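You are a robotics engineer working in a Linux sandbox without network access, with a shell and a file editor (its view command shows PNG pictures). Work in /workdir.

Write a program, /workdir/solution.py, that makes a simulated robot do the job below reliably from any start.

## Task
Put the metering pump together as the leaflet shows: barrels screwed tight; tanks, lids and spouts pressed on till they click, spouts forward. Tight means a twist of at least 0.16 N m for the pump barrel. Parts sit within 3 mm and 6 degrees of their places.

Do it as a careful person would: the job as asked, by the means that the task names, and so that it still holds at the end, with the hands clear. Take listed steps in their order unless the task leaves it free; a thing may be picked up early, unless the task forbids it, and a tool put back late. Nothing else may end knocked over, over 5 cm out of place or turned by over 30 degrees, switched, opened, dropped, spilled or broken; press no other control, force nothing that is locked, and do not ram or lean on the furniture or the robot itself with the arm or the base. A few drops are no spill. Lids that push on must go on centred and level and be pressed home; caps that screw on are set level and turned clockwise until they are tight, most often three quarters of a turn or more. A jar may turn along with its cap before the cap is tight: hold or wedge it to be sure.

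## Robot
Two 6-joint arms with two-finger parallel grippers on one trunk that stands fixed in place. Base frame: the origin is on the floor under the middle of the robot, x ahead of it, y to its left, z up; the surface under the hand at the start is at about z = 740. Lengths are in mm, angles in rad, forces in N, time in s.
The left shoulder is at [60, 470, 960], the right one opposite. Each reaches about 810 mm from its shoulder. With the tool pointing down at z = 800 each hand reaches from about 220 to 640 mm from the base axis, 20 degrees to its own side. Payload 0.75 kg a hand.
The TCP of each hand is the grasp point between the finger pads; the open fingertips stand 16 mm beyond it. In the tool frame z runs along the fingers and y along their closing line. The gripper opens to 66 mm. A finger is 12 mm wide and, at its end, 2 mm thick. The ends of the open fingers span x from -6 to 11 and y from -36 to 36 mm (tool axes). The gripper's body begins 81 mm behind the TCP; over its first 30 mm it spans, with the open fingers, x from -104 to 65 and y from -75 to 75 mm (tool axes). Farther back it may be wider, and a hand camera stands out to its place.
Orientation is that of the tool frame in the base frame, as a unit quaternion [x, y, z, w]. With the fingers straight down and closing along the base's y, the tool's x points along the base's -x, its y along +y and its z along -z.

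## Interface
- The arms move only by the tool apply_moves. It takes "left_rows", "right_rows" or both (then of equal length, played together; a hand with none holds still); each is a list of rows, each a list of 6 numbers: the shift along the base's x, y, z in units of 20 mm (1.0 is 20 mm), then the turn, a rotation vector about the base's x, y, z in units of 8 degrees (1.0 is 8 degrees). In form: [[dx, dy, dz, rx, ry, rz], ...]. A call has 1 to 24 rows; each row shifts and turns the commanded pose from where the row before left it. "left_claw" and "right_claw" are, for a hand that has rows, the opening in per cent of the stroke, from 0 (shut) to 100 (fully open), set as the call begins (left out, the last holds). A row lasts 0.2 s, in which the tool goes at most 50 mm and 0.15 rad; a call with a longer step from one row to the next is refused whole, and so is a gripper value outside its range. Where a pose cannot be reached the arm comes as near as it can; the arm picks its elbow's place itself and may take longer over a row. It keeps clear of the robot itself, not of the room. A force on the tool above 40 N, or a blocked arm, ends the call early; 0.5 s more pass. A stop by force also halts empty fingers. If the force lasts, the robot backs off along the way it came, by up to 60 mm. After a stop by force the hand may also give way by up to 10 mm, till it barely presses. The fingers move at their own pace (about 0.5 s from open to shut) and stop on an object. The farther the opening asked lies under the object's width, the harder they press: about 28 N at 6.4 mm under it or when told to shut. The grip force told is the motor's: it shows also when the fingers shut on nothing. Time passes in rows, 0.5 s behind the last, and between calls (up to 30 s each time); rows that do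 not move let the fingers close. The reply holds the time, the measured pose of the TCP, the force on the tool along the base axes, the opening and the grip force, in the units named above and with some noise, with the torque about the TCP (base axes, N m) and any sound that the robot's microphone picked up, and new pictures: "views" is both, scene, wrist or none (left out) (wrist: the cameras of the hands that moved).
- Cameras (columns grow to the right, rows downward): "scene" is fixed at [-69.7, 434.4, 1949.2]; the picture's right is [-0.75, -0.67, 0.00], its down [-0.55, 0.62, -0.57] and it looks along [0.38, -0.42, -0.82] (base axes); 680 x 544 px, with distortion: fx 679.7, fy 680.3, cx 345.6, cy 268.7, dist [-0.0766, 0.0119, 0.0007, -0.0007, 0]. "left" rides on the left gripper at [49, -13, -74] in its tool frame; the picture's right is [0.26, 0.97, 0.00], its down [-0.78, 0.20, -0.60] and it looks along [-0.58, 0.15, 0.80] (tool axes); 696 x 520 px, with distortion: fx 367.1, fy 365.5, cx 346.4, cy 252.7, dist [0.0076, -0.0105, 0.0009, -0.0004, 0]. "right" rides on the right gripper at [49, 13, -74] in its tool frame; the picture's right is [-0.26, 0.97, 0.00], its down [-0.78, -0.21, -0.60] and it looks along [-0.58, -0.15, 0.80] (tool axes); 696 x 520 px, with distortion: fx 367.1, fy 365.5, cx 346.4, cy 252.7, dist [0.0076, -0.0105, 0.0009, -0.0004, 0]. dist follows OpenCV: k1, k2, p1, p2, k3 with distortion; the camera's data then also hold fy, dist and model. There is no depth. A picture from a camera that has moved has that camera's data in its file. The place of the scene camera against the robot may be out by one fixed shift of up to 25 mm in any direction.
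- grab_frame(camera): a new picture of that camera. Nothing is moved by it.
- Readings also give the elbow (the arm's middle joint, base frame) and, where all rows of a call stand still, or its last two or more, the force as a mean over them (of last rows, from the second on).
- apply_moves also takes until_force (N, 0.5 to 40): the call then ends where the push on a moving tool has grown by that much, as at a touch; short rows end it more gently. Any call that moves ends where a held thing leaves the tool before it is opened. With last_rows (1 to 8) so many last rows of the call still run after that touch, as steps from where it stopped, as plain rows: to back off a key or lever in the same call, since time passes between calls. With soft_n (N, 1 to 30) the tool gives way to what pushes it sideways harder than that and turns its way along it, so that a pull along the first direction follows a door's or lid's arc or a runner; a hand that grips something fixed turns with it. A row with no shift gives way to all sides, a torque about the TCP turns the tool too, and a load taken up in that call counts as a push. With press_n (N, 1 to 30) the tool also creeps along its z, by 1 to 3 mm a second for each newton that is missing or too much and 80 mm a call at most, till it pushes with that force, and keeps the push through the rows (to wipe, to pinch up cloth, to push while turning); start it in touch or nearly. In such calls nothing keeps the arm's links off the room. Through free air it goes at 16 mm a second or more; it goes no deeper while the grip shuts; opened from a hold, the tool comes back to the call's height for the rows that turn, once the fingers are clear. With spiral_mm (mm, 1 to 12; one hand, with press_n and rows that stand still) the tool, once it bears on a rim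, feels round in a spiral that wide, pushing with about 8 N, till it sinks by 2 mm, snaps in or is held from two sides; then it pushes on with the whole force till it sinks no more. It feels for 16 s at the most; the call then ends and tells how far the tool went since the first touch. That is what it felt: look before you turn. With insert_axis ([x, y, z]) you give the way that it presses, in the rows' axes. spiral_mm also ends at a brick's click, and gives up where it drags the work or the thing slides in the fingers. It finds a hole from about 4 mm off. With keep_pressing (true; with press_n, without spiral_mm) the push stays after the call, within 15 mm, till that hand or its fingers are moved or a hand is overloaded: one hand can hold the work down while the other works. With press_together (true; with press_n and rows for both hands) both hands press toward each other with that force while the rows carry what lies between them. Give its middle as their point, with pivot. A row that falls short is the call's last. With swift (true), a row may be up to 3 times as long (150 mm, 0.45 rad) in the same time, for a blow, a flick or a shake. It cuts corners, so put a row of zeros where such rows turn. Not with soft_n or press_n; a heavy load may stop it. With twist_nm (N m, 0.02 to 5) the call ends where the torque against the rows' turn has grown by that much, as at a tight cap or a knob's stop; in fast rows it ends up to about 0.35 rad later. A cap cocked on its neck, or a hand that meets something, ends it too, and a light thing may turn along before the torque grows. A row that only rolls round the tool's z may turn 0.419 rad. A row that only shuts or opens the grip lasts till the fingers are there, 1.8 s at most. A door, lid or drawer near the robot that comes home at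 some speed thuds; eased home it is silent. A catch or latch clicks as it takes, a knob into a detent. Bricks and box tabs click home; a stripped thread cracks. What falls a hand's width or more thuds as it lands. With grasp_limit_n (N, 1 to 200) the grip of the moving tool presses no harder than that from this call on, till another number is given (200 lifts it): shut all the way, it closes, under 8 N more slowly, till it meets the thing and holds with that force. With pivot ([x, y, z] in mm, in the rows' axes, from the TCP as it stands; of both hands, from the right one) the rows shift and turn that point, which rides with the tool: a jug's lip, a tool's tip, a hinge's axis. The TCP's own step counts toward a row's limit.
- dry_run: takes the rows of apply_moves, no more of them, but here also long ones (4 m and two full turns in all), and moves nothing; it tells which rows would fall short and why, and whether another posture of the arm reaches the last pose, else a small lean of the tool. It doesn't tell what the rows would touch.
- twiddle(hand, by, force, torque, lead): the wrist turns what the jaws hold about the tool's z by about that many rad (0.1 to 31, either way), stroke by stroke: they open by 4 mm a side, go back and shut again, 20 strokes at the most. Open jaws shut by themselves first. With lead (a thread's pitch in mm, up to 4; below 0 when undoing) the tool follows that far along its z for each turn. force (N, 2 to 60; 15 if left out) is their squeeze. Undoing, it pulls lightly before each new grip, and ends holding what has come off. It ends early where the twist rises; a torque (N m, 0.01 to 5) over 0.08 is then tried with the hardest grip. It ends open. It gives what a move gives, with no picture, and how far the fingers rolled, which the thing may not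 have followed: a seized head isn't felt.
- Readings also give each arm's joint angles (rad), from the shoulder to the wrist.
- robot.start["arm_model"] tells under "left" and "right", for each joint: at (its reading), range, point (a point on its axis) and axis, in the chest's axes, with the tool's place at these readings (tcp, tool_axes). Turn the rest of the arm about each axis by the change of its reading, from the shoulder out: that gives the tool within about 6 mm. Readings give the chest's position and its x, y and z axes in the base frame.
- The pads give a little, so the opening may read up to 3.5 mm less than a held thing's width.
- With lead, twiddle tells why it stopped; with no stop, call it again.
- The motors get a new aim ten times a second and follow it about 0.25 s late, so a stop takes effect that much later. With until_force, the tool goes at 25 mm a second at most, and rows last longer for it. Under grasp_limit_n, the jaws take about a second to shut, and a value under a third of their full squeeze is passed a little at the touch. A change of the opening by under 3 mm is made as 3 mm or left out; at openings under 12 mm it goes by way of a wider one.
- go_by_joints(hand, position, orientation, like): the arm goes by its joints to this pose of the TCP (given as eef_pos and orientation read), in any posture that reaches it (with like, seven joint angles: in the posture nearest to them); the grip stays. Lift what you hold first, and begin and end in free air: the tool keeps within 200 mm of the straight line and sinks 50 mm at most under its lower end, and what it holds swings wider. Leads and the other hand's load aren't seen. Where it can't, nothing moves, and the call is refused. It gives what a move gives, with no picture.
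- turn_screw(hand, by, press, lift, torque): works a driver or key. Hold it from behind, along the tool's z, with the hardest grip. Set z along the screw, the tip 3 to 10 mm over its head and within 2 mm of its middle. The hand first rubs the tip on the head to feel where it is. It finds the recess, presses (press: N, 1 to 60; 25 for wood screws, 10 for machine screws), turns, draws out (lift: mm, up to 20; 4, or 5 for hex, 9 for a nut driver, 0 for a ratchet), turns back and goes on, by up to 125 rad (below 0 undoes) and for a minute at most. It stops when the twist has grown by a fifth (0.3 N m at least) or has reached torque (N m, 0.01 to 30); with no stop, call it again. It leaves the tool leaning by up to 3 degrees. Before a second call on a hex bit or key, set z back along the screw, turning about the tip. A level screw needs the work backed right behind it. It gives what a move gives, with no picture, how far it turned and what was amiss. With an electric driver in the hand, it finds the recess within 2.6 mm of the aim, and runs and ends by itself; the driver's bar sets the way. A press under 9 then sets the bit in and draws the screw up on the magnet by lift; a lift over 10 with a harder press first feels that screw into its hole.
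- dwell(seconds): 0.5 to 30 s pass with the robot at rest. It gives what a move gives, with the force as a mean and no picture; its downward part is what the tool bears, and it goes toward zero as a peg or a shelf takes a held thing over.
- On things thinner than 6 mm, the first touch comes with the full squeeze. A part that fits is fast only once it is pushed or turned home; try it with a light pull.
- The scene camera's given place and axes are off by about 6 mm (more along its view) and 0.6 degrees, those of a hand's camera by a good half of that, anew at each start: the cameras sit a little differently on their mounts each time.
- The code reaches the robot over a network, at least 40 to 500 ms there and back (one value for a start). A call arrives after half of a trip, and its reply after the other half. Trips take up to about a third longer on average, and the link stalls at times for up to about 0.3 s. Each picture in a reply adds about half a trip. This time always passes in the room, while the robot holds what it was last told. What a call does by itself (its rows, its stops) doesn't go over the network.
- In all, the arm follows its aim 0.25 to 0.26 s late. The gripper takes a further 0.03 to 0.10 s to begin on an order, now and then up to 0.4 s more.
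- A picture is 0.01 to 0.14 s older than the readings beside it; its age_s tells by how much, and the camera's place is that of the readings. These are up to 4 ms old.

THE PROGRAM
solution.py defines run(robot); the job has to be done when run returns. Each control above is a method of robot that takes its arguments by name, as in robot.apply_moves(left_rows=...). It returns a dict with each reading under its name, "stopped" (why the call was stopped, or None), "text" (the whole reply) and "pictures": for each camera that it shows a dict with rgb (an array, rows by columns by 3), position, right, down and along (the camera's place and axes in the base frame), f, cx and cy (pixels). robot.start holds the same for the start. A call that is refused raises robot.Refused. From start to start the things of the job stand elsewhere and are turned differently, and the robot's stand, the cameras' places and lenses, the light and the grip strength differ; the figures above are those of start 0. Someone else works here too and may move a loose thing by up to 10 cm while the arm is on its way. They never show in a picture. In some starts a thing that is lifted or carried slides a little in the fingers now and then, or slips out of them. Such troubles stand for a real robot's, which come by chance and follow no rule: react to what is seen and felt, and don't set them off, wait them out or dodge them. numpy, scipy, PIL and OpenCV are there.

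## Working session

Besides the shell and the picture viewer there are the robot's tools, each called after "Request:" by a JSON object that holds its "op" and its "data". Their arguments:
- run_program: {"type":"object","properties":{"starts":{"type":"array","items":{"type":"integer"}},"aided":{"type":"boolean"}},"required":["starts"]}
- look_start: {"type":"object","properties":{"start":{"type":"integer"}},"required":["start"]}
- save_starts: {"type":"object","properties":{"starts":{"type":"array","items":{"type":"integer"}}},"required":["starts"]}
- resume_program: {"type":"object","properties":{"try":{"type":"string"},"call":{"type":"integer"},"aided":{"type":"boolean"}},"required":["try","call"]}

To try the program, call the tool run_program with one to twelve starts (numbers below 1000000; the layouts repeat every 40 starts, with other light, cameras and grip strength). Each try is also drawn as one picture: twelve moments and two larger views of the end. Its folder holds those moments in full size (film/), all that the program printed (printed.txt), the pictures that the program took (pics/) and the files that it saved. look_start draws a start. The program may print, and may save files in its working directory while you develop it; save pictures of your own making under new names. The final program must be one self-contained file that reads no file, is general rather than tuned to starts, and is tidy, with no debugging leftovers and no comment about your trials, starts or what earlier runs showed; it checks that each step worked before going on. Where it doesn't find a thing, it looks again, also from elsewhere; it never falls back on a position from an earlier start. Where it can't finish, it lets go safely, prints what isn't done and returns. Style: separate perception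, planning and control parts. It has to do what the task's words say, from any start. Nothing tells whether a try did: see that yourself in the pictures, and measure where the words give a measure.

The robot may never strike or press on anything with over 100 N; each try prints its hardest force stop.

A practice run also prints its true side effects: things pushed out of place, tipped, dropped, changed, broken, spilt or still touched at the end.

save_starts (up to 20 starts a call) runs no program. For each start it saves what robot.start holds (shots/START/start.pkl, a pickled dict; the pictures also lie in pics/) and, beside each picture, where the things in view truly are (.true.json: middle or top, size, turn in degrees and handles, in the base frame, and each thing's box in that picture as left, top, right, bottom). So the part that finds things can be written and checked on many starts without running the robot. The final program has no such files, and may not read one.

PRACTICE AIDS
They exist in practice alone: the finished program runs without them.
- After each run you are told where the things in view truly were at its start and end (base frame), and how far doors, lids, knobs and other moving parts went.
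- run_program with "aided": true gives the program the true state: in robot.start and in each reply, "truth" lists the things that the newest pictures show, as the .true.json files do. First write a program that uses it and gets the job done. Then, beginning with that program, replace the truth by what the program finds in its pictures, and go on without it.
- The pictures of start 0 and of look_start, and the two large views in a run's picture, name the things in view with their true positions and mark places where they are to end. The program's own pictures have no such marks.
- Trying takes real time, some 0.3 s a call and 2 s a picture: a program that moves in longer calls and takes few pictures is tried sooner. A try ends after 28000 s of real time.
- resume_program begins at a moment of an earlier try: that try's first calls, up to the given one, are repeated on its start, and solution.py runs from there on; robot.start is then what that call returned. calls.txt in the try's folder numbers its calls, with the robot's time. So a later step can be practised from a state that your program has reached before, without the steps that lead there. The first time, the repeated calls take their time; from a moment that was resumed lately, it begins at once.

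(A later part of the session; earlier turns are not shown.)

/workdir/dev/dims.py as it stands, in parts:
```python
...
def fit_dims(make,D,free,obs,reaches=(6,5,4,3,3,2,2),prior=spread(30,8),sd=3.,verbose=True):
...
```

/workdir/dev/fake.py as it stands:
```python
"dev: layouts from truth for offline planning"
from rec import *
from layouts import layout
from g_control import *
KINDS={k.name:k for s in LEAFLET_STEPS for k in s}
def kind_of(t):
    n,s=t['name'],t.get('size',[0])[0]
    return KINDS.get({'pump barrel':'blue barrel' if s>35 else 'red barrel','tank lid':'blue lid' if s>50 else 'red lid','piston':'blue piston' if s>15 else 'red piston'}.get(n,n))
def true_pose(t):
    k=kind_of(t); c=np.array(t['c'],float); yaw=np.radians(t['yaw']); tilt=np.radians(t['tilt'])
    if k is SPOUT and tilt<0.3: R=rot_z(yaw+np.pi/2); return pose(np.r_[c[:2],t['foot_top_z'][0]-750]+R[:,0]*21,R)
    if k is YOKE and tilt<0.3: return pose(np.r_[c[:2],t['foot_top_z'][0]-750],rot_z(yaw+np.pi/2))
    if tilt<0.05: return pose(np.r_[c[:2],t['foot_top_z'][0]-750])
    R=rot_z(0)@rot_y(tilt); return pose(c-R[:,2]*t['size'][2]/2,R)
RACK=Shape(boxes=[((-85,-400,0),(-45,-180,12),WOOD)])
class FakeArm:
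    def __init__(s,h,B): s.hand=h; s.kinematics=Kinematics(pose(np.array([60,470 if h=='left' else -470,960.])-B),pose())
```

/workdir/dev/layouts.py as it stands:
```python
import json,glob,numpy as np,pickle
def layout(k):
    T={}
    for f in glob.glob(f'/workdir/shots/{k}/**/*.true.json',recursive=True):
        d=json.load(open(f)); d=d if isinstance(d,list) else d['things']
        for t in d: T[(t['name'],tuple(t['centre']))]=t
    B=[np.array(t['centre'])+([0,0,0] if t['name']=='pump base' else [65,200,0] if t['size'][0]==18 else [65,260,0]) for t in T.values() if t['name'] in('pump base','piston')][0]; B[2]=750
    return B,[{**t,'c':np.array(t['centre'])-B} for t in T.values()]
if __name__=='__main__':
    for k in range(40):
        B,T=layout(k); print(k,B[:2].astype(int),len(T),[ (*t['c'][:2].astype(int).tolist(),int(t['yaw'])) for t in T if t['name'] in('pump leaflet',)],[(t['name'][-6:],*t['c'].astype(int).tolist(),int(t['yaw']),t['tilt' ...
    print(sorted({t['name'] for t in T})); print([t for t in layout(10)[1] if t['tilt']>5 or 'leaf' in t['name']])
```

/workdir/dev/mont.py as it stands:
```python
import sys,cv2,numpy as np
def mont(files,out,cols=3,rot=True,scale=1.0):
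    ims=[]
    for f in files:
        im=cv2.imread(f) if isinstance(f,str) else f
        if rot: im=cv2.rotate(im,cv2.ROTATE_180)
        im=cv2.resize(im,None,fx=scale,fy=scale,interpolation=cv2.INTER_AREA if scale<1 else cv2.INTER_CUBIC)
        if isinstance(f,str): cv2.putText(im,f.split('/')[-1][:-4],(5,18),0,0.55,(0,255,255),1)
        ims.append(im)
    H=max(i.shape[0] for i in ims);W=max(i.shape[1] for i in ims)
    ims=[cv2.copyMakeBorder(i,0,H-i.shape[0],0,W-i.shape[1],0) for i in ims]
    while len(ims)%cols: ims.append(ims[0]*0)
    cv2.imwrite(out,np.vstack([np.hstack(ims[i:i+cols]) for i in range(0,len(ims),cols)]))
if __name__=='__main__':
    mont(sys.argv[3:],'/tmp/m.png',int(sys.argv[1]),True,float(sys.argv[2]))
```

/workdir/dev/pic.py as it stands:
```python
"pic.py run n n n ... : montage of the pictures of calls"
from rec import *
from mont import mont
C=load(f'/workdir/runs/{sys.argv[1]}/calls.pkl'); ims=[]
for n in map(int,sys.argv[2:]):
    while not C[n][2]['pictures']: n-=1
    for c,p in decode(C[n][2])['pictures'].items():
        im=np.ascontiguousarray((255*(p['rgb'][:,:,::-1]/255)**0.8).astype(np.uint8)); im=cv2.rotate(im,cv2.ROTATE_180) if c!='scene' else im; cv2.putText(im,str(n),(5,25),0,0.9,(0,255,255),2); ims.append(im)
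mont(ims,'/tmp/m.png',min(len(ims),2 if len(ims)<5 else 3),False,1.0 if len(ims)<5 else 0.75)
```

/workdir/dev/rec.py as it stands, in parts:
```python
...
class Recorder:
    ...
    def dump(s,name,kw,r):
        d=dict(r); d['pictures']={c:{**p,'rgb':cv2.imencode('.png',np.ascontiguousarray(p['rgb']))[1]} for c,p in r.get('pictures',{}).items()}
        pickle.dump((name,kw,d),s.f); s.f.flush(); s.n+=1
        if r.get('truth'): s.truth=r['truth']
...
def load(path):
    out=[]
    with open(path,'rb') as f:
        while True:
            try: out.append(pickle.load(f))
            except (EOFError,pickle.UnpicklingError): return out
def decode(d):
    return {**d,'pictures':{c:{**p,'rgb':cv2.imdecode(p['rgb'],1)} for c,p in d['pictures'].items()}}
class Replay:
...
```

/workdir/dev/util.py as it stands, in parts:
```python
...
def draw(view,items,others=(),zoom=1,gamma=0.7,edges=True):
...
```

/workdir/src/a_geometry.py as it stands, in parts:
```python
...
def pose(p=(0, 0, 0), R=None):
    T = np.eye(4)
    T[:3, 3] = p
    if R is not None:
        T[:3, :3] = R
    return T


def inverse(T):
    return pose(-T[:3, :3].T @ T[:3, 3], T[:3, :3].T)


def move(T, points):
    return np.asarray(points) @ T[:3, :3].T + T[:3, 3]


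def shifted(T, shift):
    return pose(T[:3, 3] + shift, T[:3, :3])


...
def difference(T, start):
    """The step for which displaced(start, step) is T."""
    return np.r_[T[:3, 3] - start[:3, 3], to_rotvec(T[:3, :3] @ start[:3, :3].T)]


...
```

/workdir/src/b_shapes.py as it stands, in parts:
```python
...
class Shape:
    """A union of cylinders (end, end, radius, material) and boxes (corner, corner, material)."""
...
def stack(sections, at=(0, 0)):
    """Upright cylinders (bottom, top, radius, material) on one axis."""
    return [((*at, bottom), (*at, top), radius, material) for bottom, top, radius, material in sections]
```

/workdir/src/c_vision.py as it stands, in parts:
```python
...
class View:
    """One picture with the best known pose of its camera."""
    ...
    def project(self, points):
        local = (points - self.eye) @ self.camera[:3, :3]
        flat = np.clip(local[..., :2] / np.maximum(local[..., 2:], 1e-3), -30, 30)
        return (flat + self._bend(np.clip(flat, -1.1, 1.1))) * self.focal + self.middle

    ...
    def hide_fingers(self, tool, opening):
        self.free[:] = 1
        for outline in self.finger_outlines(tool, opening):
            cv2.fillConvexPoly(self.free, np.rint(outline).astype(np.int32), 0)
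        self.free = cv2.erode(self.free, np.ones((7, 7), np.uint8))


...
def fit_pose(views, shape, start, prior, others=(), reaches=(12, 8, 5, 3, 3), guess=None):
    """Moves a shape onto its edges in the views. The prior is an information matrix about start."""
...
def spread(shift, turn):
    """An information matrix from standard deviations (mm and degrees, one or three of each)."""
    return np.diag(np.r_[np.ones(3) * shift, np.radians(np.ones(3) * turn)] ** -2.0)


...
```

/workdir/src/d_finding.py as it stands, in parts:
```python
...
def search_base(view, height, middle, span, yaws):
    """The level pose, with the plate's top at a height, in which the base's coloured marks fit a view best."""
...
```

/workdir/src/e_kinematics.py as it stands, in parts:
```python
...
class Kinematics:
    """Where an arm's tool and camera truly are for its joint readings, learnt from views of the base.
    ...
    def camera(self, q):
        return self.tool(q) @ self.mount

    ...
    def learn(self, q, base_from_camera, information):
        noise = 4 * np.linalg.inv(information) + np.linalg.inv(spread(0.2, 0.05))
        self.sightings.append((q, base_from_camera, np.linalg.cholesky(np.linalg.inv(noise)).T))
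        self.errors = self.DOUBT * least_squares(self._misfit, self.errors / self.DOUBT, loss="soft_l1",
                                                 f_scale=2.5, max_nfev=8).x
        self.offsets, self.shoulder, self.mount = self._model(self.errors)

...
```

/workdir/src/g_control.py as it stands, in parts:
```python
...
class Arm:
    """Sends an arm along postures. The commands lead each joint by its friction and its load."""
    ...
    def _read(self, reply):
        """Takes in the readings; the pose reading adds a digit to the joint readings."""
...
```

View /tmp/m.png

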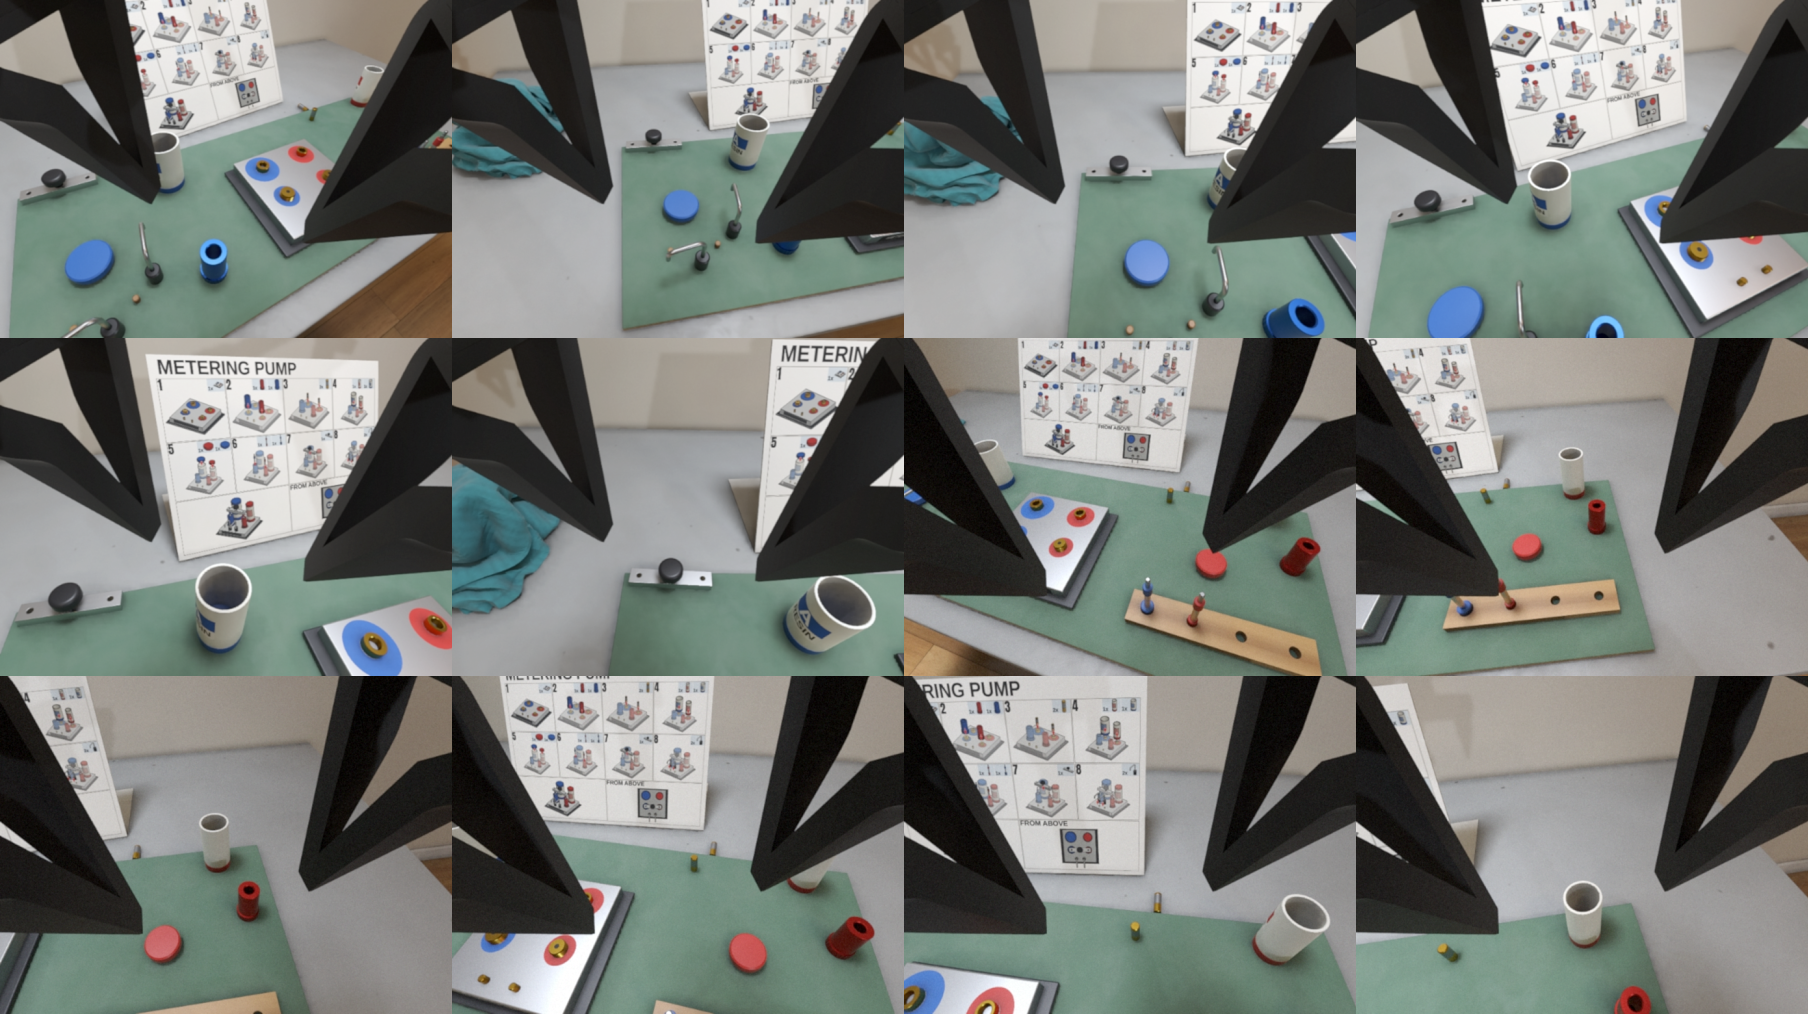

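```bash
cd /workdir/dev; grep -n "=====" ../runs/012_start20/log.txt; grep -n "=====" ../runs/012_start15/log.txt;  grep -n "=====" ../runs/012_start27/log.txt; cat > /tmp/a.py <<'E'
import sys; sys.path.insert(0,'/workdir/dev')
from rec import *
for r in ('012_start20','012_start15'):
    C=load(f'/workdir/runs/{r}/calls.pkl'); print([n for n,c in enumerate(C) if c[2]['pictures']])
E
python /tmp/a.py; cat parts1.py parts2.py
```

```text
13:[31] ===== red barrel -1
92:[133] ===== blue barrel 1
165:[235] ===== strainer -1
191:[267] ===== strainer 1
216:[300] ===== hardener tank -1
239:[329] ===== resin tank 1
273:[371] ===== red lid -1
299:[404] ===== blue lid 1
324:[437] ===== red piston -1
368:[489] ===== blue piston 1
394:[521] ===== yoke 0
430:[563] ===== spout -1
434:[571] ===== spout 1
13:[31] ===== red barrel -1
94:[138] ===== blue barrel 1
13:[31] ===== red barrel -1
[0, 4, 7, 9, 11, 13, 15, 17, 21, 23, 25, 27, 29, 31, 34, 41, 44, 58, 61, 71, 79, 89, 99, 108, 115, 123, 129, 133, 137, 144, 148, 161, 164, 170, 178, 184, 190, 196, 202, 208, 214, 220, 226, 235, 238, 248, 251, 263, 267, 270, 280, 285, 296, 300, 304, 310, 313, 334, 340, 343, 367, 371, 376, 383, 386, 400, 404, 410, 416, 419, 433, 437, 442, 448, 452, 485, 489, 492, 499, 503, 517, 521, 526, 533, 536, 559, 563, 567, 575, 581, 586, 602, 606, 609]
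[0, 4, 7, 9, 11, 13, 15, 17, 21, 23, 25, 27, 29, 31, 34, 44, 47, 61, 64, 72, 83, 90, 100, 107, 114, 124, 130, 138, 143, 153, 156, 169, 172, 178, 188, 198, 207, 213, 219, 229, 237, 247]
from views1 import *
from dims import *
data={k:pickle.load(open(f'/tmp/v{k}.pkl','rb')) for k in (5,4,6,8)}
def collect(name,size,foot=lambda t:pose([t['c'][0],t['c'][1],0],rot_z(np.radians(t['yaw']))),maxd=330):
    obs=[]
    for k,(views,T) in data.items():
        for t in T:
            if t['name']!=name or (size and t['size'][0]!=size) or t['tilt']>2 or abs(t['foot_top_z'][0]-750)>1: continue
            for v in views:
                if np.linalg.norm(v.eye-t['c'])<maxd and v.sees(v.project(t['c'])): obs.append([v,foot(t),[(BOARD,pose())],spread([1.5,1.5,0.4],[0.3,0.3,3])])
    return obs
def show(S,obs,n=8,out='/tmp/m.png'):
    ims=[]
    obs=sorted(obs,key=lambda o:np.linalg.norm(o[0].eye-o[1][:3,3]))
    for v,T,others,*_ in obs[:n]:
        im=draw(v,[(S,T)],others,zoom=2); p=v.project(move(T,S.centre))*2
        ims.append(cv2.getRectSubPix(im,(300,340),tuple(p.astype(float))))
    return ims
def barrel(c):
    return lambda D: Shape(stack([(0,D['hf'],D['rf'],c),(D['hf'],D['h'],D['r'],c),(D['h'],D['h']+0.1,D['rb'],BLACK)]))
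def lid(c):
    return lambda D: Shape(stack([(0,D['hp'],D['rp'],BLACK),(D['hp'],D['h1'],D['r'],c),(D['h1'],D['h'],D['r1'],c)]))
def tank(c):
    return lambda D: Shape(stack([(0,D['hf'],D['rf'],c),(D['hf'],D['h'],D['r'],WHITE),(D['h'],D['h']+0.1,D['ri'],UNKNOWN)]))
def strainer(D): return Shape(stack([(0,D['hf'],D['rf'],BRASS),(D['hf'],D['hm'],D['r'],GREY),(D['hm'],D['h'],D['rt'],BRASS)]))
def piston(c):
    return lambda D: Shape(stack([(0,D['h0'],D['rh'],BLACK),(D['h0'],D['h1'],D['rh'],c),(D['h1'],D['h2'],D['rr'],GREY),(D['h2'],D['h3'],D['rc'],c),(D['h3'],D['h'],D['rt'],GREY)]))
if __name__=='__main__':
    ims=[]
    for name,size,make,D,free in (
      ('pump barrel',37,barrel(BLUE),dict(hf=10,rf=18,h=58,r=15.5,rb=9.5),'hf rf h r rb'),
      ('pump barrel',33,barrel(RED),dict(hf=10,rf=16,h=58,r=13.5,rb=7),'hf rf h r rb'),
      ('tank lid',58,lid(BLUE),dict(hp=7,rp=24,h1=17,h=19,r=29,r1=27),'hp h1 r'),
      ('tank lid',46,lid(RED),dict(hp=7,rp=18,h1=17,h=19,r=23,r1=21),'hp h1 r'),
      ('resin tank',0,tank(BLUE),dict(hf=10,rf=28,h=95,r=28,ri=25),'hf rf h r ri'),
      ('hardener tank',0,tank(RED),dict(hf=10,rf=22,h=95,r=22,ri=19),'hf rf h r ri'),
      ('strainer',0,strainer,dict(hf=12,rf=6,hm=30,r=6,rt=6,h=34),'hf rf hm r rt h'),
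      ('piston',18,piston(BLUE),dict(h0=15,h1=21,h2=62,h3=76,h=91,rh=9,rr=4,rc=6,rt=3),'h0 h1 h2 h3 h rh rr rc rt'),
      ('piston',13,piston(RED),dict(h0=15,h1=21,h2=62,h3=76,h=91,rh=6.5,rr=4,rc=6,rt=3),'h0 h1 h2 h3 h rh rr rc rt'),
      ):
        obs=collect(name,size)
        if name=='piston':
            for o in obs: o[2]=[(Shape(boxes=[((-85,-400,0),(-45,-180,12),WOOD)]),pose()),(BOARD,pose())]
        print(name,size,len(obs)); D=fit_dims(make,D,free.split(),obs); ims+=show(make(D),obs,2)
    mont(ims,'/tmp/m.png',6,True,0.9)
from parts1 import *
def yoke(D):
    return Shape(stack([(D['hb'],D['k0'],D['rs'],BLACK),(D['k0'],D['k1'],D['rk'],BLACK),(D['k1'],D['h'],D['rk1'],BLACK)])+stack([(D['hb'],D['hb']+0.1,D['rh'],BLACK)],(D['xh'],0))+stack([(D['hb'],D['hb']+0.1,D['rh'],BLACK)],(-D['xh'],0)),
      [((-D['l'],-D['w'],0),(D['l'],D['w'],D['hb']),GREY)])
def spout(D):
    r=D['r']; H=D['H']; b=D['b']; b2=D['b2']; L=D['L']
    P=[(0,0,D['hf']),(0,0,H-b),(0,b*0.293,H-b*0.293),(0,b,H),(0,L-b2,H+D['dz']),(0,L-0.293*b2,H-0.293*b2+D['dz']),(0,L,H-b2+D['dz']),(0,L+D['dy'],D['he'])]
    return Shape(stack([(0,D['hf'],D['rf'],BLACK)])+[(a,c,r,GREY) for a,c in zip(P,P[1:])])
if __name__=='__main__':
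    ims=[]
    obs=collect('yoke',0); print(len(obs))
    D=fit_dims(yoke,dict(hb=12,k0=24,k1=36,h=39.5,rs=7,rk=17,rk1=14.5,rh=3.5,xh=45,l=58,w=10),'hb k0 k1 rk rk1 rh xh l w'.split(),obs); ims+=show(yoke(D),obs,6)
    for sgn in (1,-1):
        def foot(t):
            R=rot_z(np.radians(t['yaw']+(0 if sgn>0 else 180))); return pose(np.r_[t['c'][:2],0]-R[:,1]*21,R)
        obs=collect('spout',0,foot); print(len(obs))
        D=fit_dims(spout,dict(hf=26,rf=10,r=3,H=67,b=10,b2=5,L=49,he=55,dz=0,dy=0),'hf rf r H b b2 L he dz dy'.split(),obs); ims+=show(spout(D),obs,6)
    mont(ims,'/tmp/m.png',6,True,0.9)
```

```bash
cd /workdir/dev; python pic.py 012_start20 442 448 452 492 499 503 376 383 386; sed -n 324,440p ../runs/012_start20/log.txt | cut -c1-170
```

```text
[437] ===== red piston -1
[437] right pitch 10.000000000000012 12
[442]   before grasp 0.53 63 [-2.15  0.53  0.05  0.17  0.33  0.  ]
[444]     settle [-0.5   0.06 -0.42] [-0.01 -0.13 -0.04]
[446]   shut 10.4 12 33.4 [-0.25 -0.54 -0.8   0.25 -0.01  0.01]
[448]   hold 0.5 74 [-2.35 -0.27  1.71  0.01 -1.2  -0.06] 10.4
[452]   hold 0.36 44 [-0.04  0.02  0.38 -0.08  0.18  0.03] 10.4
[452]   base 0.82 221 [ 0.47  0.9   0.13  0.14  0.09 -0.06]
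[452]   support 0.78 40 [-0.1  -0.43  0.26  0.19  0.03  0.  ]
[453]     settle [-0.    0.53 -0.25] [-0.05  0.15 -0.11]
[454]     settle [ 0.69 -0.7  -0.33] [-0.25 -0.01  0.26]
[455]     settle [-0.46 -0.67  0.06] [-0.06  0.04 -0.22]
[456]     settle [0.15 2.11 1.11] [ 0.31 -0.03  0.23]
[457]     settle [-0.05 -0.55 -0.31] [ 0.12 -0.22 -0.12]
[457]     start at [-0.05 -0.55 48.69] [ 0.12 -0.22 -0.12] F [13.6 10.8 -0.4] T [-0.14  0.18 -0.02] 10.4 []
[458]     h 46.5 at [-0.83 -0.9  44.25] [-0.18  0.1   0.01] F [-5.9 -6.   0.4] T [ 0.16 -0.06  0.01] 10.4 []
[459]     h 44.0 at [-0.26 -0.89 43.45] [-0.21  0.01  0.02] F [-1.3 -0.9  3. ] T [-0.07  0.21 -0.02] 10.4 []
[460]     h 41.5 at [ 0.69  0.16 42.19] [-0.   -0.2   0.02] F [1.9 2.  4.9] T [-0.09  0.2  -0.02] 10.4 []
[461]     h 39.0 at [ 0.8   0.44 40.52] [ 0.06 -0.28  0.03] F [4.1 2.4 3.6] T [-0.05  0.1  -0.01] 10.4 []
[462]     h 36.5 at [ 0.92  0.36 38.3 ] [ 0.07 -0.3   0.02] F [3.5 3.1 3.7] T [-0.03  0.12 -0.01] 10.4 []
[463]     h 34.0 at [ 0.72  0.24 33.48] [-0.04 -0.2   0.03] F [4.5 3.9 2.5] T [-0.02  0.08 -0.03] 10.4 []
[464]     h 31.5 at [ 0.72  0.18 31.34] [-0.1  -0.13  0.03] F [2.9 2.1 3.6] T [-0.08  0.18  0.03] 10.4 []
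[465]     h 29.0 at [ 0.55  0.2  28.65] [-0.05 -0.2   0.04] F [4.6 3.7 3.5] T [-0.06  0.11  0.03] 10.4 []
[466]     h 26.5 at [ 0.61  0.09 27.15] [-0.09 -0.15  0.03] F [-0.2 -0.8  3.5] T [-0.05  0.13 -0.01] 10.4 []
[467]     h 24.0 at [ 0.62  0.35 24.42] [-0.13 -0.06 -0.01] F [1.6 1.5 3.1] T [-0.13  0.16 -0.03] 10.4 []
[468]     h 21.5 at [ 0.53  0.34 21.9 ] [-0.1  -0.11  0.  ] F [2.1 1.6 3.6] T [-0.09  0.18  0.02] 10.4 []
[469]     h 19.0 at [ 0.29  0.01 19.23] [-0.15 -0.06 -0.  ] F [2.4 2.2 2.6] T [-0.1   0.22  0.01] 10.4 []
[470]     h 16.5 at [ 0.52  0.27 16.22] [-0.15 -0.04 -0.01] F [2.2 2.6 4.2] T [-0.09  0.23 -0.02] 10.4 []
[471]     h 14.0 at [ 0.39  0.12 14.44] [-0.12 -0.09 -0.  ] F [2.4 2.5 3.3] T [-0.08  0.14 -0.01] 10.4 []
[472]     h 11.5 at [ 0.34 -0.03 12.03] [-0.14 -0.08 -0.01] F [2.1 1.8 3.5] T [-0.12  0.13  0.  ] 10.4 []
[473]     h 9.0 at [0.44 0.18 9.61] [-0.09 -0.12 -0.  ] F [2.3 1.4 3.7] T [-0.08  0.15 -0.02] 10.4 []
[474]     h 6.5 at [0.66 0.   6.68] [-0.09 -0.14 -0.02] F [2.5 1.8 3.6] T [-0.07  0.17  0.  ] 10.4 []
[475]     h 4.0 at [0.17 0.12 4.29] [-0.11 -0.1   0.  ] F [1.2 2.  3.9] T [-0.09  0.15  0.02] 10.4 []
[476]     h 1.5 at [0.48 0.23 1.79] [-0.13 -0.08 -0.  ] F [2.3 1.9 3.7] T [-0.14  0.18  0.01] 10.4 []
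[477]     h -1.0 at [ 0.4   0.   -0.34] [-0.13 -0.13  0.  ] F [1.5 1.8 2.4] T [-0.13  0.19 -0.02] 10.4 []
[478]     h -3.5 at [ 0.54 -0.05 -3.1 ] [-0.13 -0.2   0.02] F [2.5 2.1 7.1] T [-0.14  0.18  0.  ] 10.4 []
[479]     h -6.0 at [ 0.74  0.05 -3.09] [-0.11 -0.22  0.01] F [0.  0.4 8.6] T [-0.22  0.26  0.02] 10.4 []
[480]     h -8.5 at [ 1.86  1.39 -3.41] [ 0.18 -0.49  0.01] F [ 4.5  3.9 11.1] T [-0.19  0.26  0.04] 10.4 []
[481]     push 5 at [ 1.82  1.45 -3.4 ] [ 0.23 -0.45  0.05] F [-0.43 -0.46  9.91] T [ 0.1  -0.28 -0.01] 10.4 []
[482]     push 10 at [ 1.94  1.43 -3.41] [ 0.25 -0.5   0.06] F [ 5.1   4.63 15.08] T [-0.13  0.14  0.01] 10.4 []
[483]     push 15 at [ 1.47  1.07 -3.34] [ 0.16 -0.39  0.05] F [-4.07 -2.98 14.65] T [ 0.2  -0.33 -0.02] 10.4 []
[484]     eased at [ 1.23  1.08 -3.49] [ 0.15 -0.27  0.03] F [-4.83 -4.42  6.68] T [ 0.13 -0.15 -0.01] 10.4 []
[485]   truth (array([-18., -45.,  86.]), 135.0, 1, array([ 41., 132.]))
[489]   after 0.47 17 [ 0.79  0.73 -3.29] [ 0.15 -0.16 -0.  ] truth (array([-18., -45.,  86.]), 135.0, 0, array([ 41., 132.]))
[489] ===== blue piston 1
[489] right pitch 19.999999999999993 12
[492]   before grasp 0.64 97 [-0.78  0.39 -0.07 -0.14 -0.42  0.  ]
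[494]     settle [1.29 1.25 1.08] [ 0.36 -0.38 -0.1 ]
[495]     settle [-0.17 -0.21 -0.21] [ 0.06 -0.11 -0.09]
[497]   shut 10.6 12 32.7 [-0.49 -0.9  -0.74 -0.09 -0.01 -0.  ]
[499]   hold 0.54 101 [-0.86  0.31  0.99 -0.43 -0.41  0.32] 10.6
[503]   hold 0.3 43 [ 0.01 -0.02  0.42 -0.01  0.14  0.01] 10.6
[503]   base 0.95 111 [ 0.45  0.13 -0.14 -0.04 -0.02 -0.09]
[503]   support 0.53 27 [-0.12 -0.22  0.29  0.19 -0.12  0.  ]
[504]     settle [-0.54 -0.45 -1.82] [-0.43  0.31 -0.2 ]
[505]     settle [-0.7  -0.06 -1.42] [-0.42  0.26  0.18]
[506]     settle [0.85 2.1  2.63] [ 0.37 -0.18 -0.07]
[507]     settle [ 0.21 -0.74 -0.47] [ 0.2  -0.14  0.08]
[508]     settle [1.81 0.53 2.02] [ 0.1  -0.18  0.04]
[508]     start at [ 1.81  0.53 51.02] [ 0.1  -0.18  0.04] F [-11.2 -13.8  -1.9] T [ 0.19 -0.15  0.05] 10.6 []
[509]     h 46.5 at [ 0.19 -0.73 44.16] [-0.12 -0.06  0.05] F [6.9 7.6 8. ] T [-0.24  0.15  0.01] 10.6 []
[510]     h 44.0 at [ 0.88  0.38 44.02] [ 0.11 -0.25  0.06] F [5.9 6.3 8.8] T [-0.22  0.14  0.  ] 10.6 []
[511]     h 41.5 at [ 1.99  1.91 43.63] [ 0.46 -0.59  0.1 ] F [10.7 11.  10.9] T [-0.18  0.16  0.04] 10.6 []
[512]     h 39.0 at [ 2.42  2.49 43.45] [ 0.61 -0.71  0.12] F [ 9.6  9.8 11.7] T [-0.21  0.12  0.02] 10.6 []
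[513]     push 5 at [ 2.43  2.48 43.54] [ 0.6  -0.73  0.15] F [2.48 1.87 9.02] T [ 0.25 -0.32  0.04] 10.6 []
[514]     push 10 at [ 2.34  2.39 43.53] [ 0.58 -0.71  0.15] F [ 5.1   5.23 13.04] T [-0.05  0.05  0.  ] 10.6 []
[515]     push 15 at [ 2.09  1.97 43.66] [ 0.5  -0.68  0.16] F [-3.15 -3.93 12.52] T [ 0.31 -0.38  0.01] 10.6 []
[516]     eased at [ 1.99  2.14 43.53] [ 0.52 -0.65  0.16] F [-0.46 -0.79  7.53] T [0.   0.02 0.  ] 10.6 []
[517]   truth (array([-18.,  45., 133.]), 149.0, 4, array([ 87., 179.]))
[521]   after 0.17 26 [-0.38  1.45 42.1 ] [ 0.42 -1.25 -0.  ] truth (array([ -4.,  68., 120.]), 150.0, 42, array([ 80., 159.]))
[521] ===== yoke 0
[521] left pitch 40.00000000000001 34
[526]   before grasp 0.76 140 [ 1.25  1.52  0.34  0.26  0.21 -0.78]
[528]     settle [ 0.98 -0.33  0.48] [-0.22 -0.05 -0.27]
[529]     settle [ 0.66  0.22 -0.27] [0.03 0.15 0.35]
[531]   shut 32.7 34 33.1 [ 0.56 -0.08  0.09  0.12 -0.04  0.44]
[533]   hold 0.76 141 [-0.11 -1.83  0.23  1.11 -0.01 -1.59] 32.7
[536]   hold 0.77 145 [-0.02 -0.09  0.07  0.13 -0.03  0.15] 32.7
[536]   base 0.0 0 [0. 0. 0. 0. 0. 0.]
[536]   support 0.0 0 [0. 0. 0. 0. 0. 0.]
[536]   support 0.0 0 [0. 0. 0. 0. 0. 0.]
[537]     settle [-0.29 -0.27 -1.28] [-0.07  0.07  0.24]
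[538]     settle [-1.28 -0.05  0.08] [ 0.16  0.06 -0.04]
[539]     settle [-0.12 -0.38  1.02] [ 0.07 -0.03  0.03]
[540]     settle [ 1.01 -0.36 -0.31] [-0.09 -0.13  0.12]
[541]     settle [-1.45  0.94 -1.25] [ 0.25  0.37 -0.27]
[541]     start at [-1.45  0.94 17.75] [ 0.25  0.37 -0.27] F [ 16.1 -15.5  -0.4] T [ 0.13  0.1  -0.03] 32.7 []
[542]     h 16.5 at [ 1.51  0.14 17.42] [-0.11 -0.2   0.15] F [ 3.9 -2.9  3.5] T [ 0.13  0.17 -0.11] 32.7 []
[543]     h 14.0 at [ 1.47  1.06 14.11] [ 0.08 -0.29  0.05] F [ 4.8 -3.6  2.9] T [ 0.15  0.09 -0.08] 32.7 []
[544]     h 11.5 at [ 1.31  1.18 11.09] [ 0.05 -0.29  0.11] F [ 4.7 -3.5  2.6] T [ 0.18  0.11 -0.1 ] 32.7 []
[545]     h 9.0 at [1.26 1.05 9.35] [ 0.11 -0.27  0.05] F [-0.6 -0.6  2.7] T [ 0.18  0.12 -0.11] 32.7 []
[546]     h 6.5 at [1.32 1.2  6.14] [ 0.09 -0.3   0.12] F [ 3.1 -3.1  3. ] T [ 0.18  0.11 -0.1 ] 32.7 []
[547]     h 4.0 at [1.26 1.22 4.32] [ 0.02 -0.31  0.12] F [ 4.  -4.2  3.1] T [ 0.21  0.09 -0.12] 32.7 []
[548]     h 1.5 at [1.37 1.03 2.12] [ 0.07 -0.34  0.03] F [ 0.8 -1.   3.2] T [ 0.19  0.12 -0.11] 32.7 []
[549]     h -1.0 at [ 1.21  1.08 -0.19] [-0.01 -0.38  0.04] F [ 3.1 -3.2  3.9] T [ 0.14  0.16 -0.1 ] 32.7 []
[550]     h -3.5 at [ 0.82  1.37 -2.11] [ 0.01 -0.33  0.01] F [ 3.8 -3.5  2.8] T [ 0.21  0.1  -0.07] 32.7 []
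[551]     h -6.0 at [ 1.27  0.88 -4.94] [ 0.01 -0.36  0.01] F [ 1.1 -1.7  2. ] T [ 0.12  0.13 -0.1 ] 32.7 []
[552]     h -8.5 at [ 1.41  0.28 -5.54] [-0.3  -0.31  0.15] F [ 2.3 -1.3  3.7] T [ 0.07  0.09 -0.09] 32.7 []
[553]     h -11.0 at [ 1.16 -0.25 -6.44] [-0.46 -0.35  0.02] F [ 3.9 -3.2  4.5] T [ 0.08  0.12 -0.14] 32.7 []
[554]     push 5 at [  0.58   1.05 -11.14] [-0.1  -0.09 -0.  ] F [0.02 0.   3.36] T [-0.22 -0.12  0.11] 32.7 []
[555]     push 10 at [  0.51   4.42 -23.84] [0.95 0.46 0.1 ] F [ 3.66 -1.59  4.09] T [ 0.04  0.2  -0.08] 32.7 []
[556]     push 15 at [  2.16   3.38 -26.31] [0.09 0.07 0.14] F [ 1.3   2.71 17.65] T [-0.01  0.17 -0.16] 32.7 []
[557]     push 20 at [  2.9    2.87 -26.55] [-0.13 -0.2   0.4 ] F [ 0.52  3.46 21.35] T [-0.05 -0.11  0.02] 32.7 []
[558]     eased at [  3.27   2.4  -26.3 ] [-0.61  0.09  0.68] F [ 7.94 -5.53 10.39] T [ 0.14  0.11 -0.17] 32.7 []
[559]   truth (array([-14.,  -2., 132.]), 91.0, 27, array([ 87., 177.]))
[563]   after 0.64 80 [  3.88   3.1  -25.82] [-0.65 -1.54  0.51] truth (array([-14.,  -2., 132.]), 91.0, 27, array([ 87., 177.]))
[563] ===== spout -1
[563] left pitch 40.00000000000001 20
[567]   before grasp 0.68 77 [ 3.65  0.17  0.06 -0.12  0.01 -0.24]
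[569] TROUBLE the left arm was stopped (stopped in row 3 (left hand): the force on the tool passed its limit at 40 N (the readings are from after the stop); the commanded
[571] ===== spout 1
[571] left pitch 29.999999999999993 6
[575]   before grasp 0.51 48 [ 5.12 -2.02 -0.04 -0.02 -0.12  0.83]
[577]     settle [-0.27  0.5  -0.33] [ 0.18 -0.23 -0.01]
[579]   shut 4.6 6 33.2 [-0.5   0.22  0.09  0.17 -0.24 -0.02]
[581]   hold 0.23 6 [ 0.28 -0.02 -0.25  0.15  0.1   0.18] 4.6
[586]   hold 0.38 8 [-0.09 -0.02 -0.11  0.3  -0.02 -0.2 ] 4.6
```

View /tmp/m.png

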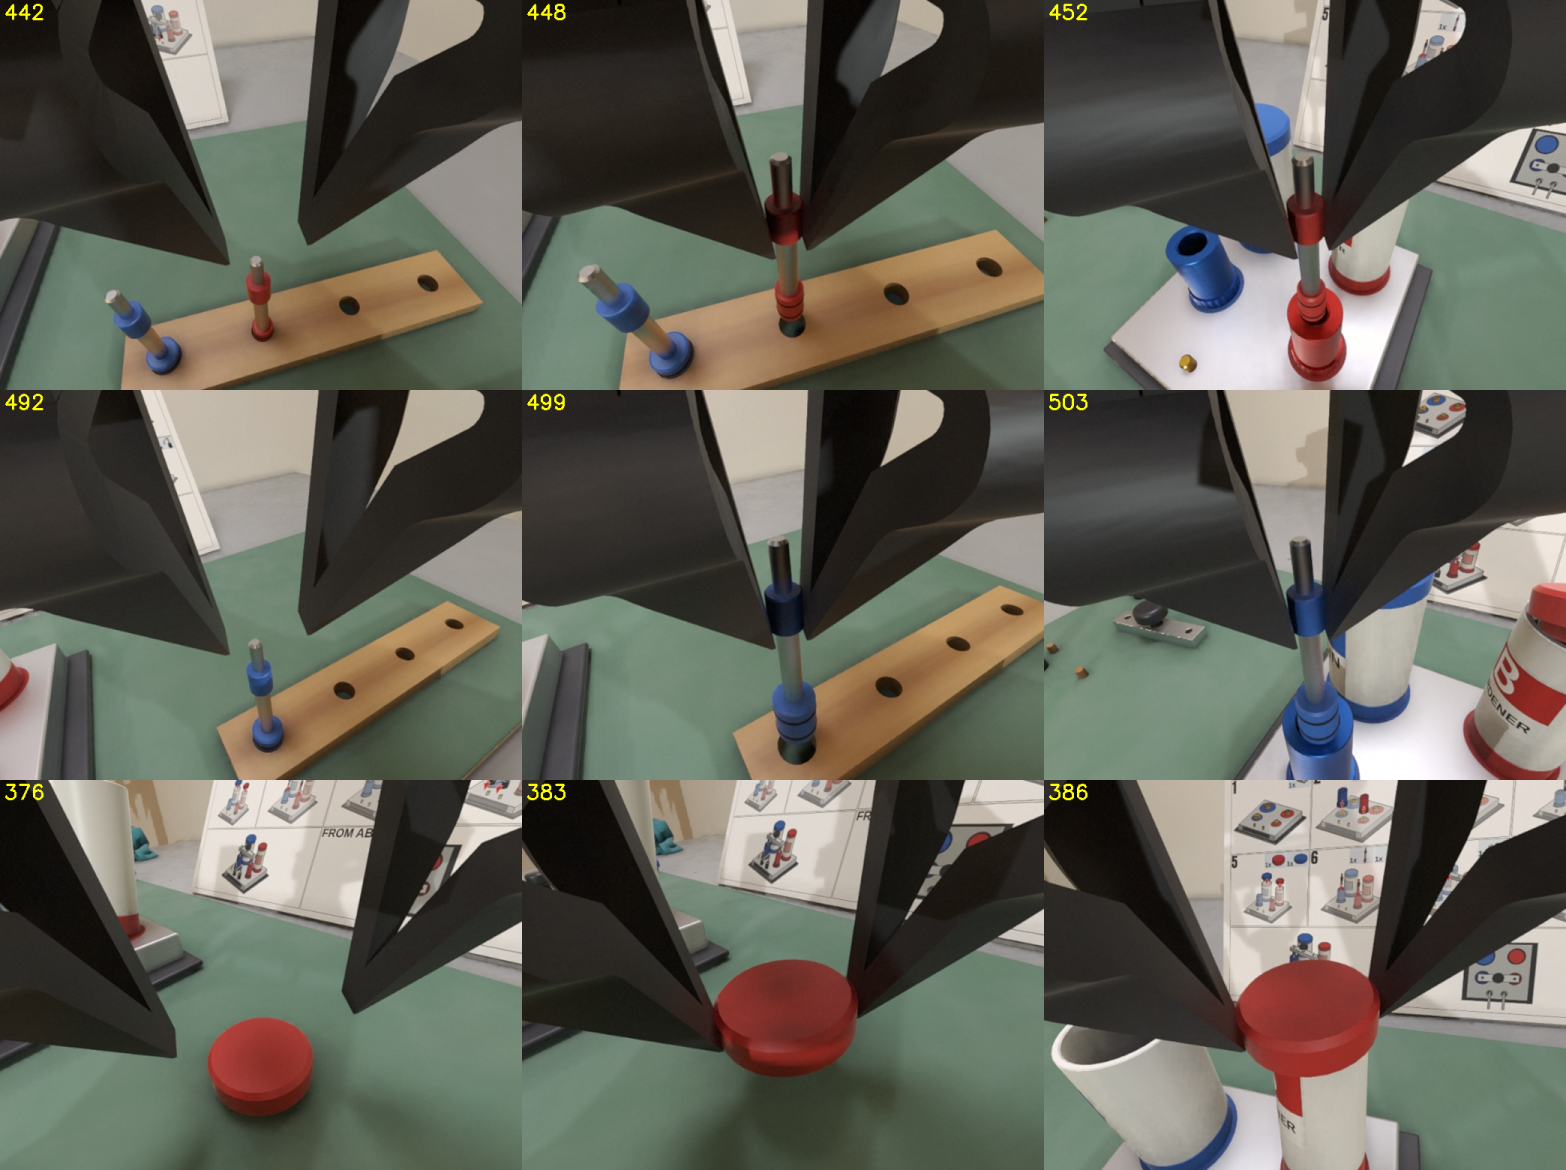

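```bash
cd /workdir/dev; cat > cal.py <<'E'
"calibrated views of an exp8-style run"
from fake import *
from util import draw,mont
def views_of(run,nb=31):
    C=load(f'/workdir/runs/{run}/calls.pkl'); R=Replay(run); arms={h:Arm(R,h) for h in('left','right')}
    B=np.array([t['centre'] for n,k,d in C[:8] for t in d.get('truth') or [] if t['name']=='pump base'][0],float); B[2]=750
    for a in arms.values(): a.kinematics=Kinematics(shifted(a.kinematics.shoulder,-B),a.kinematics.mount)
    def get(n):
        d=decode(C[n][2]); h=[c for c in d['pictures'] if c!='scene'][0]; a=arms[h]; a._read(d)
        v=View(d['pictures'][h],a.kinematics.camera(a.q),a.lighting); v.hide_fingers(a.tool,a.opening); v.tool=a.tool; v.q=a.q; v.kin=a.kinematics; v.truth=[{**t,'c':np.array(t['centre'])-B} for t in d.get('truth') or []]; return v
    for n in range(5,nb+1):
        if C[n][2]['pictures']:
            v=get(n); s,T=search_base(v,30,np.zeros(2),90,np.radians(np.arange(-12,13,3))); f=fit_pose([v],BASE,T,spread(30,8),[(BOARD,T)],(25,16,10,6,4,3,3))
            if f.share>0.6: v.kin.learn(v.q,inverse(v.camera)@f.pose,f.information)
    return get
def crop(v,items,centre,size,zoom=3,others=()):
    im=draw(v,items,others,zoom=zoom); p=v.project(centre)*zoom
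    return cv2.getRectSubPix(im,size,tuple(p.astype(float)))
E
cat > /tmp/a.py <<'E'
import sys; sys.path.insert(0,'/workdir/dev')
from cal import *
get=views_of('012_start20'); V={n:get(n) for n in (442,448,452,492,499,503,485,489,376,383,386,400,404,410,416,419,433,437,238,248,251,270,280,285,304,310,313,340,343,367,371,34,41,44,137,144,148,526,533,536,567,575,581,586,602,606)}
pickle.dump(V,open('/tmp/V20.pkl','wb'))
ims=[]
for n in (448,499,452,503):
    v=V[n]; ims.append(crop(v,[],move(v.tool,[3,0,28]),(400,960),3))
mont(ims,'/tmp/m.png',4,True,1)
E
python /tmp/a.py
```

```text
(no output)
```

View /tmp/m.png

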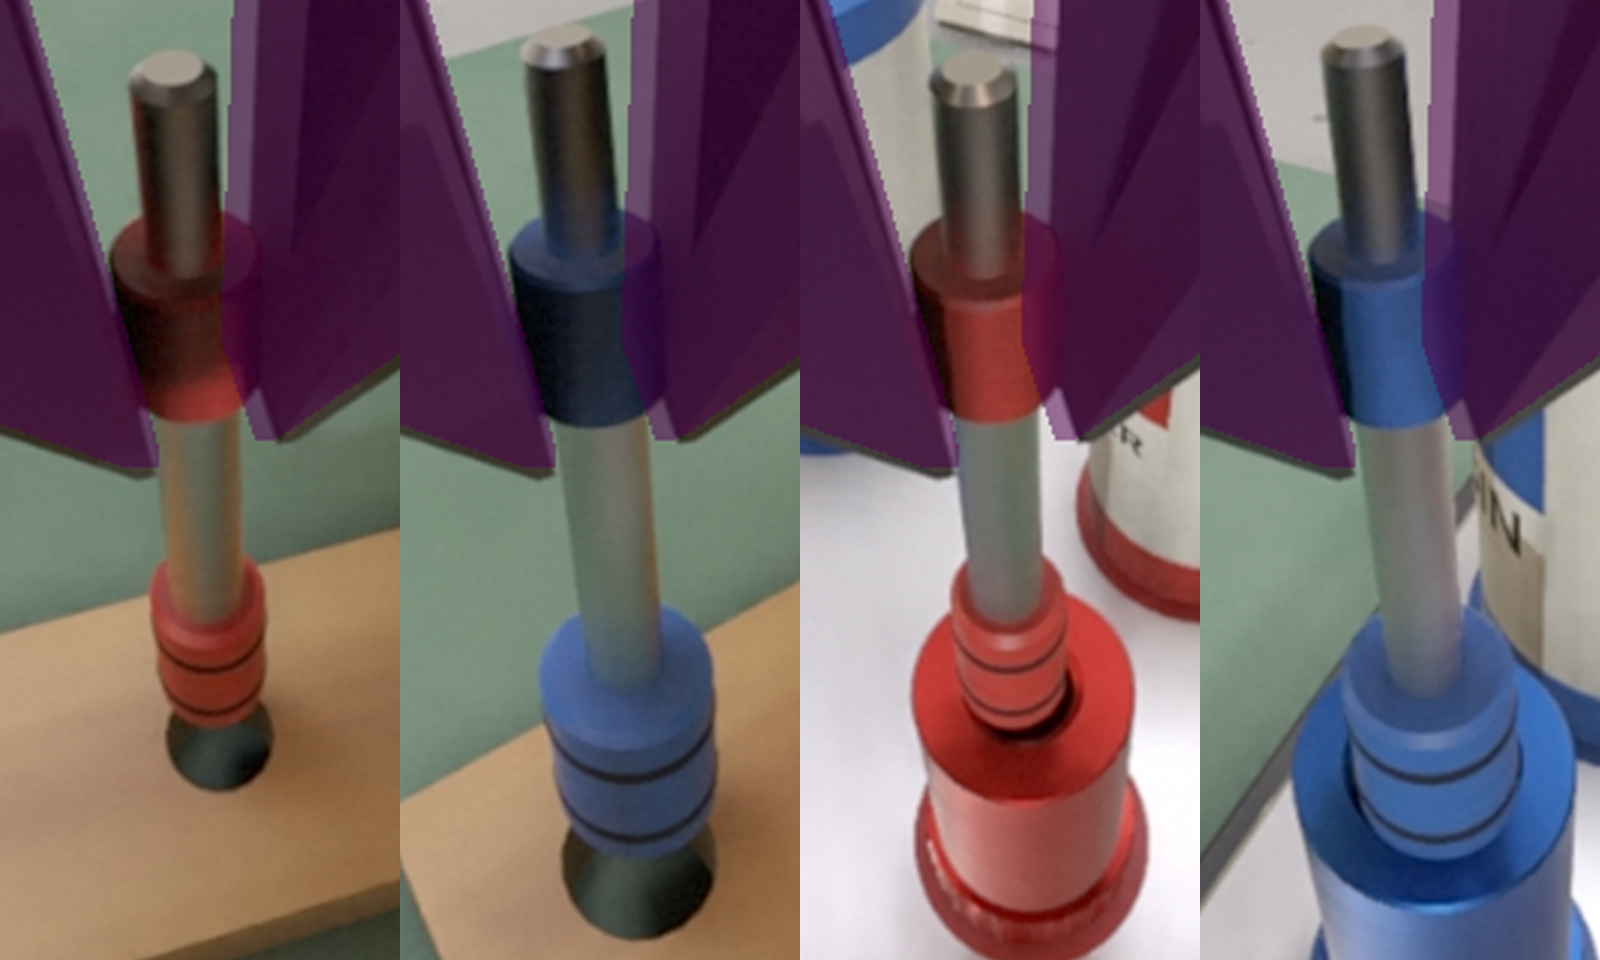

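```bash
cd /workdir/dev; cat > parts4.py <<'E'
from cal import *
from dims import *
V=pickle.load(open('/tmp/V20.pkl','rb')); C=load('/workdir/runs/012_start20/calls.pkl'); R=Replay('012_start20'); arm=Arm(R,'right'); kin=V[442].kin
def tool(n): arm._read(C[n][2]); return kin.tool(arm.q)
def piston(c):
    def make(D):
        r=D['r']; return Shape(stack([(0,D['hb'],r-D['hb']-0.3,c),(D['hb'],D['a'],r,c),(D['a'],D['a']+D['w'],r,BLACK),(D['a']+D['w'],D['b'],r,c),(D['b'],D['b']+D['w'],r,BLACK),(D['b']+D['w'],D['h1'],r,c),(D['h1'],D['h1']+1,r-1,c),
          (D['h1']+1,D['h2'],D['rr'],GREY),(D['h2'],D['h3'],D['rc'],c),(D['h3'],D['h']-1,D['rt'],GREY),(D['h']-1,D['h'],D['rt']-1,GREY)]))
    return make
RACK=Shape(boxes=[((-85,-400,0),(-45,-180,12),WOOD)]); ims=[]
for c,r,y,pre,shut,hand in ((RED,6.5,-260,442,446,(448,452)),(BLUE,9,-200,492,497,(499,503))):
    T=pose([-65,y,0]); D=dict(r=r,hb=1,a=4,b=14,w=1.3,h1=19,h2=60.7,h3=74.5,h=90.3,rr=3.9,rc=5.9,rt=2.95)
    f=fit_pose([V[pre]],piston(c)(D),T,spread([4,4,0.3],0.3),[(RACK,pose()),(BOARD,pose())]); print('pre',f.share,difference(f.pose,T))
    obs=[[V[pre],f.pose,[(RACK,pose()),(BOARD,pose())],spread([1,1,0.1],0.1)]]
    for n in hand: obs.append([V[n],V[n].tool@inverse(tool(shut))@f.pose,[(RACK,pose()),(BOARD,pose()),(BASE,pose())],spread([1,1,0.15],[0.3,0.3,0.3])])
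    T0=[o[1] for o in obs]
    D=fit_dims(piston(c),D,'r hb a b w h1 h2 h3 h rr rc rt'.split(),obs,reaches=(5,4,3,3,3,2,2),sd=1.5)
    for o,t in zip(obs,T0): print(difference(o[1],t)*[1,1,1,57,57,57]); ims.append(crop(o[0],[(piston(c)(D),o[1])],move(o[1],Z*55),(300,960),3,o[2]))
mont(ims,'/tmp/m.png',6,True,1)
E
python parts4.py
```

```text
pre 0.4610965541043814 [-1.36  0.24 -0.03 -0.   -0.    0.  ]
found 173 of 179 r=6.45(0.09) hb=0.85(0.77) a=3.68(0.75) b=14.66(0.72) w=0.20(0.52) h1=20.29(0.71) h2=59.94(0.47) h3=73.36(0.39) h=90.85(0.31) rr=3.86(0.08) rc=5.90(0.08) rt=2.93(0.06)
[ 0.4   0.05  0.    0.1  -0.02  0.  ]
[ 0.84 -0.01  0.03  0.53 -0.22 -0.  ]
[ 0.64  0.61 -0.04  0.55  0.19 -0.01]
pre 0.5278664327226741 [ 0.13  0.05 -0.04 -0.   -0.    0.  ]
found 297 of 310 r=9.01(0.08) hb=0.74(0.61) a=3.67(0.57) b=14.79(0.52) w=2.12(0.14) h1=20.49(0.51) h2=59.94(0.38) h3=73.51(0.33) h=91.01(0.28) rr=3.91(0.06) rc=5.88(0.08) rt=2.93(0.06)
[-0.7   0.27 -0.06 -0.06 -0.12 -0.  ]
[-0.88 -0.23  0.11  0.61 -0.03  0.  ]
[-0.12 -1.08  0.03 -0.35  0.16 -0.  ]
```

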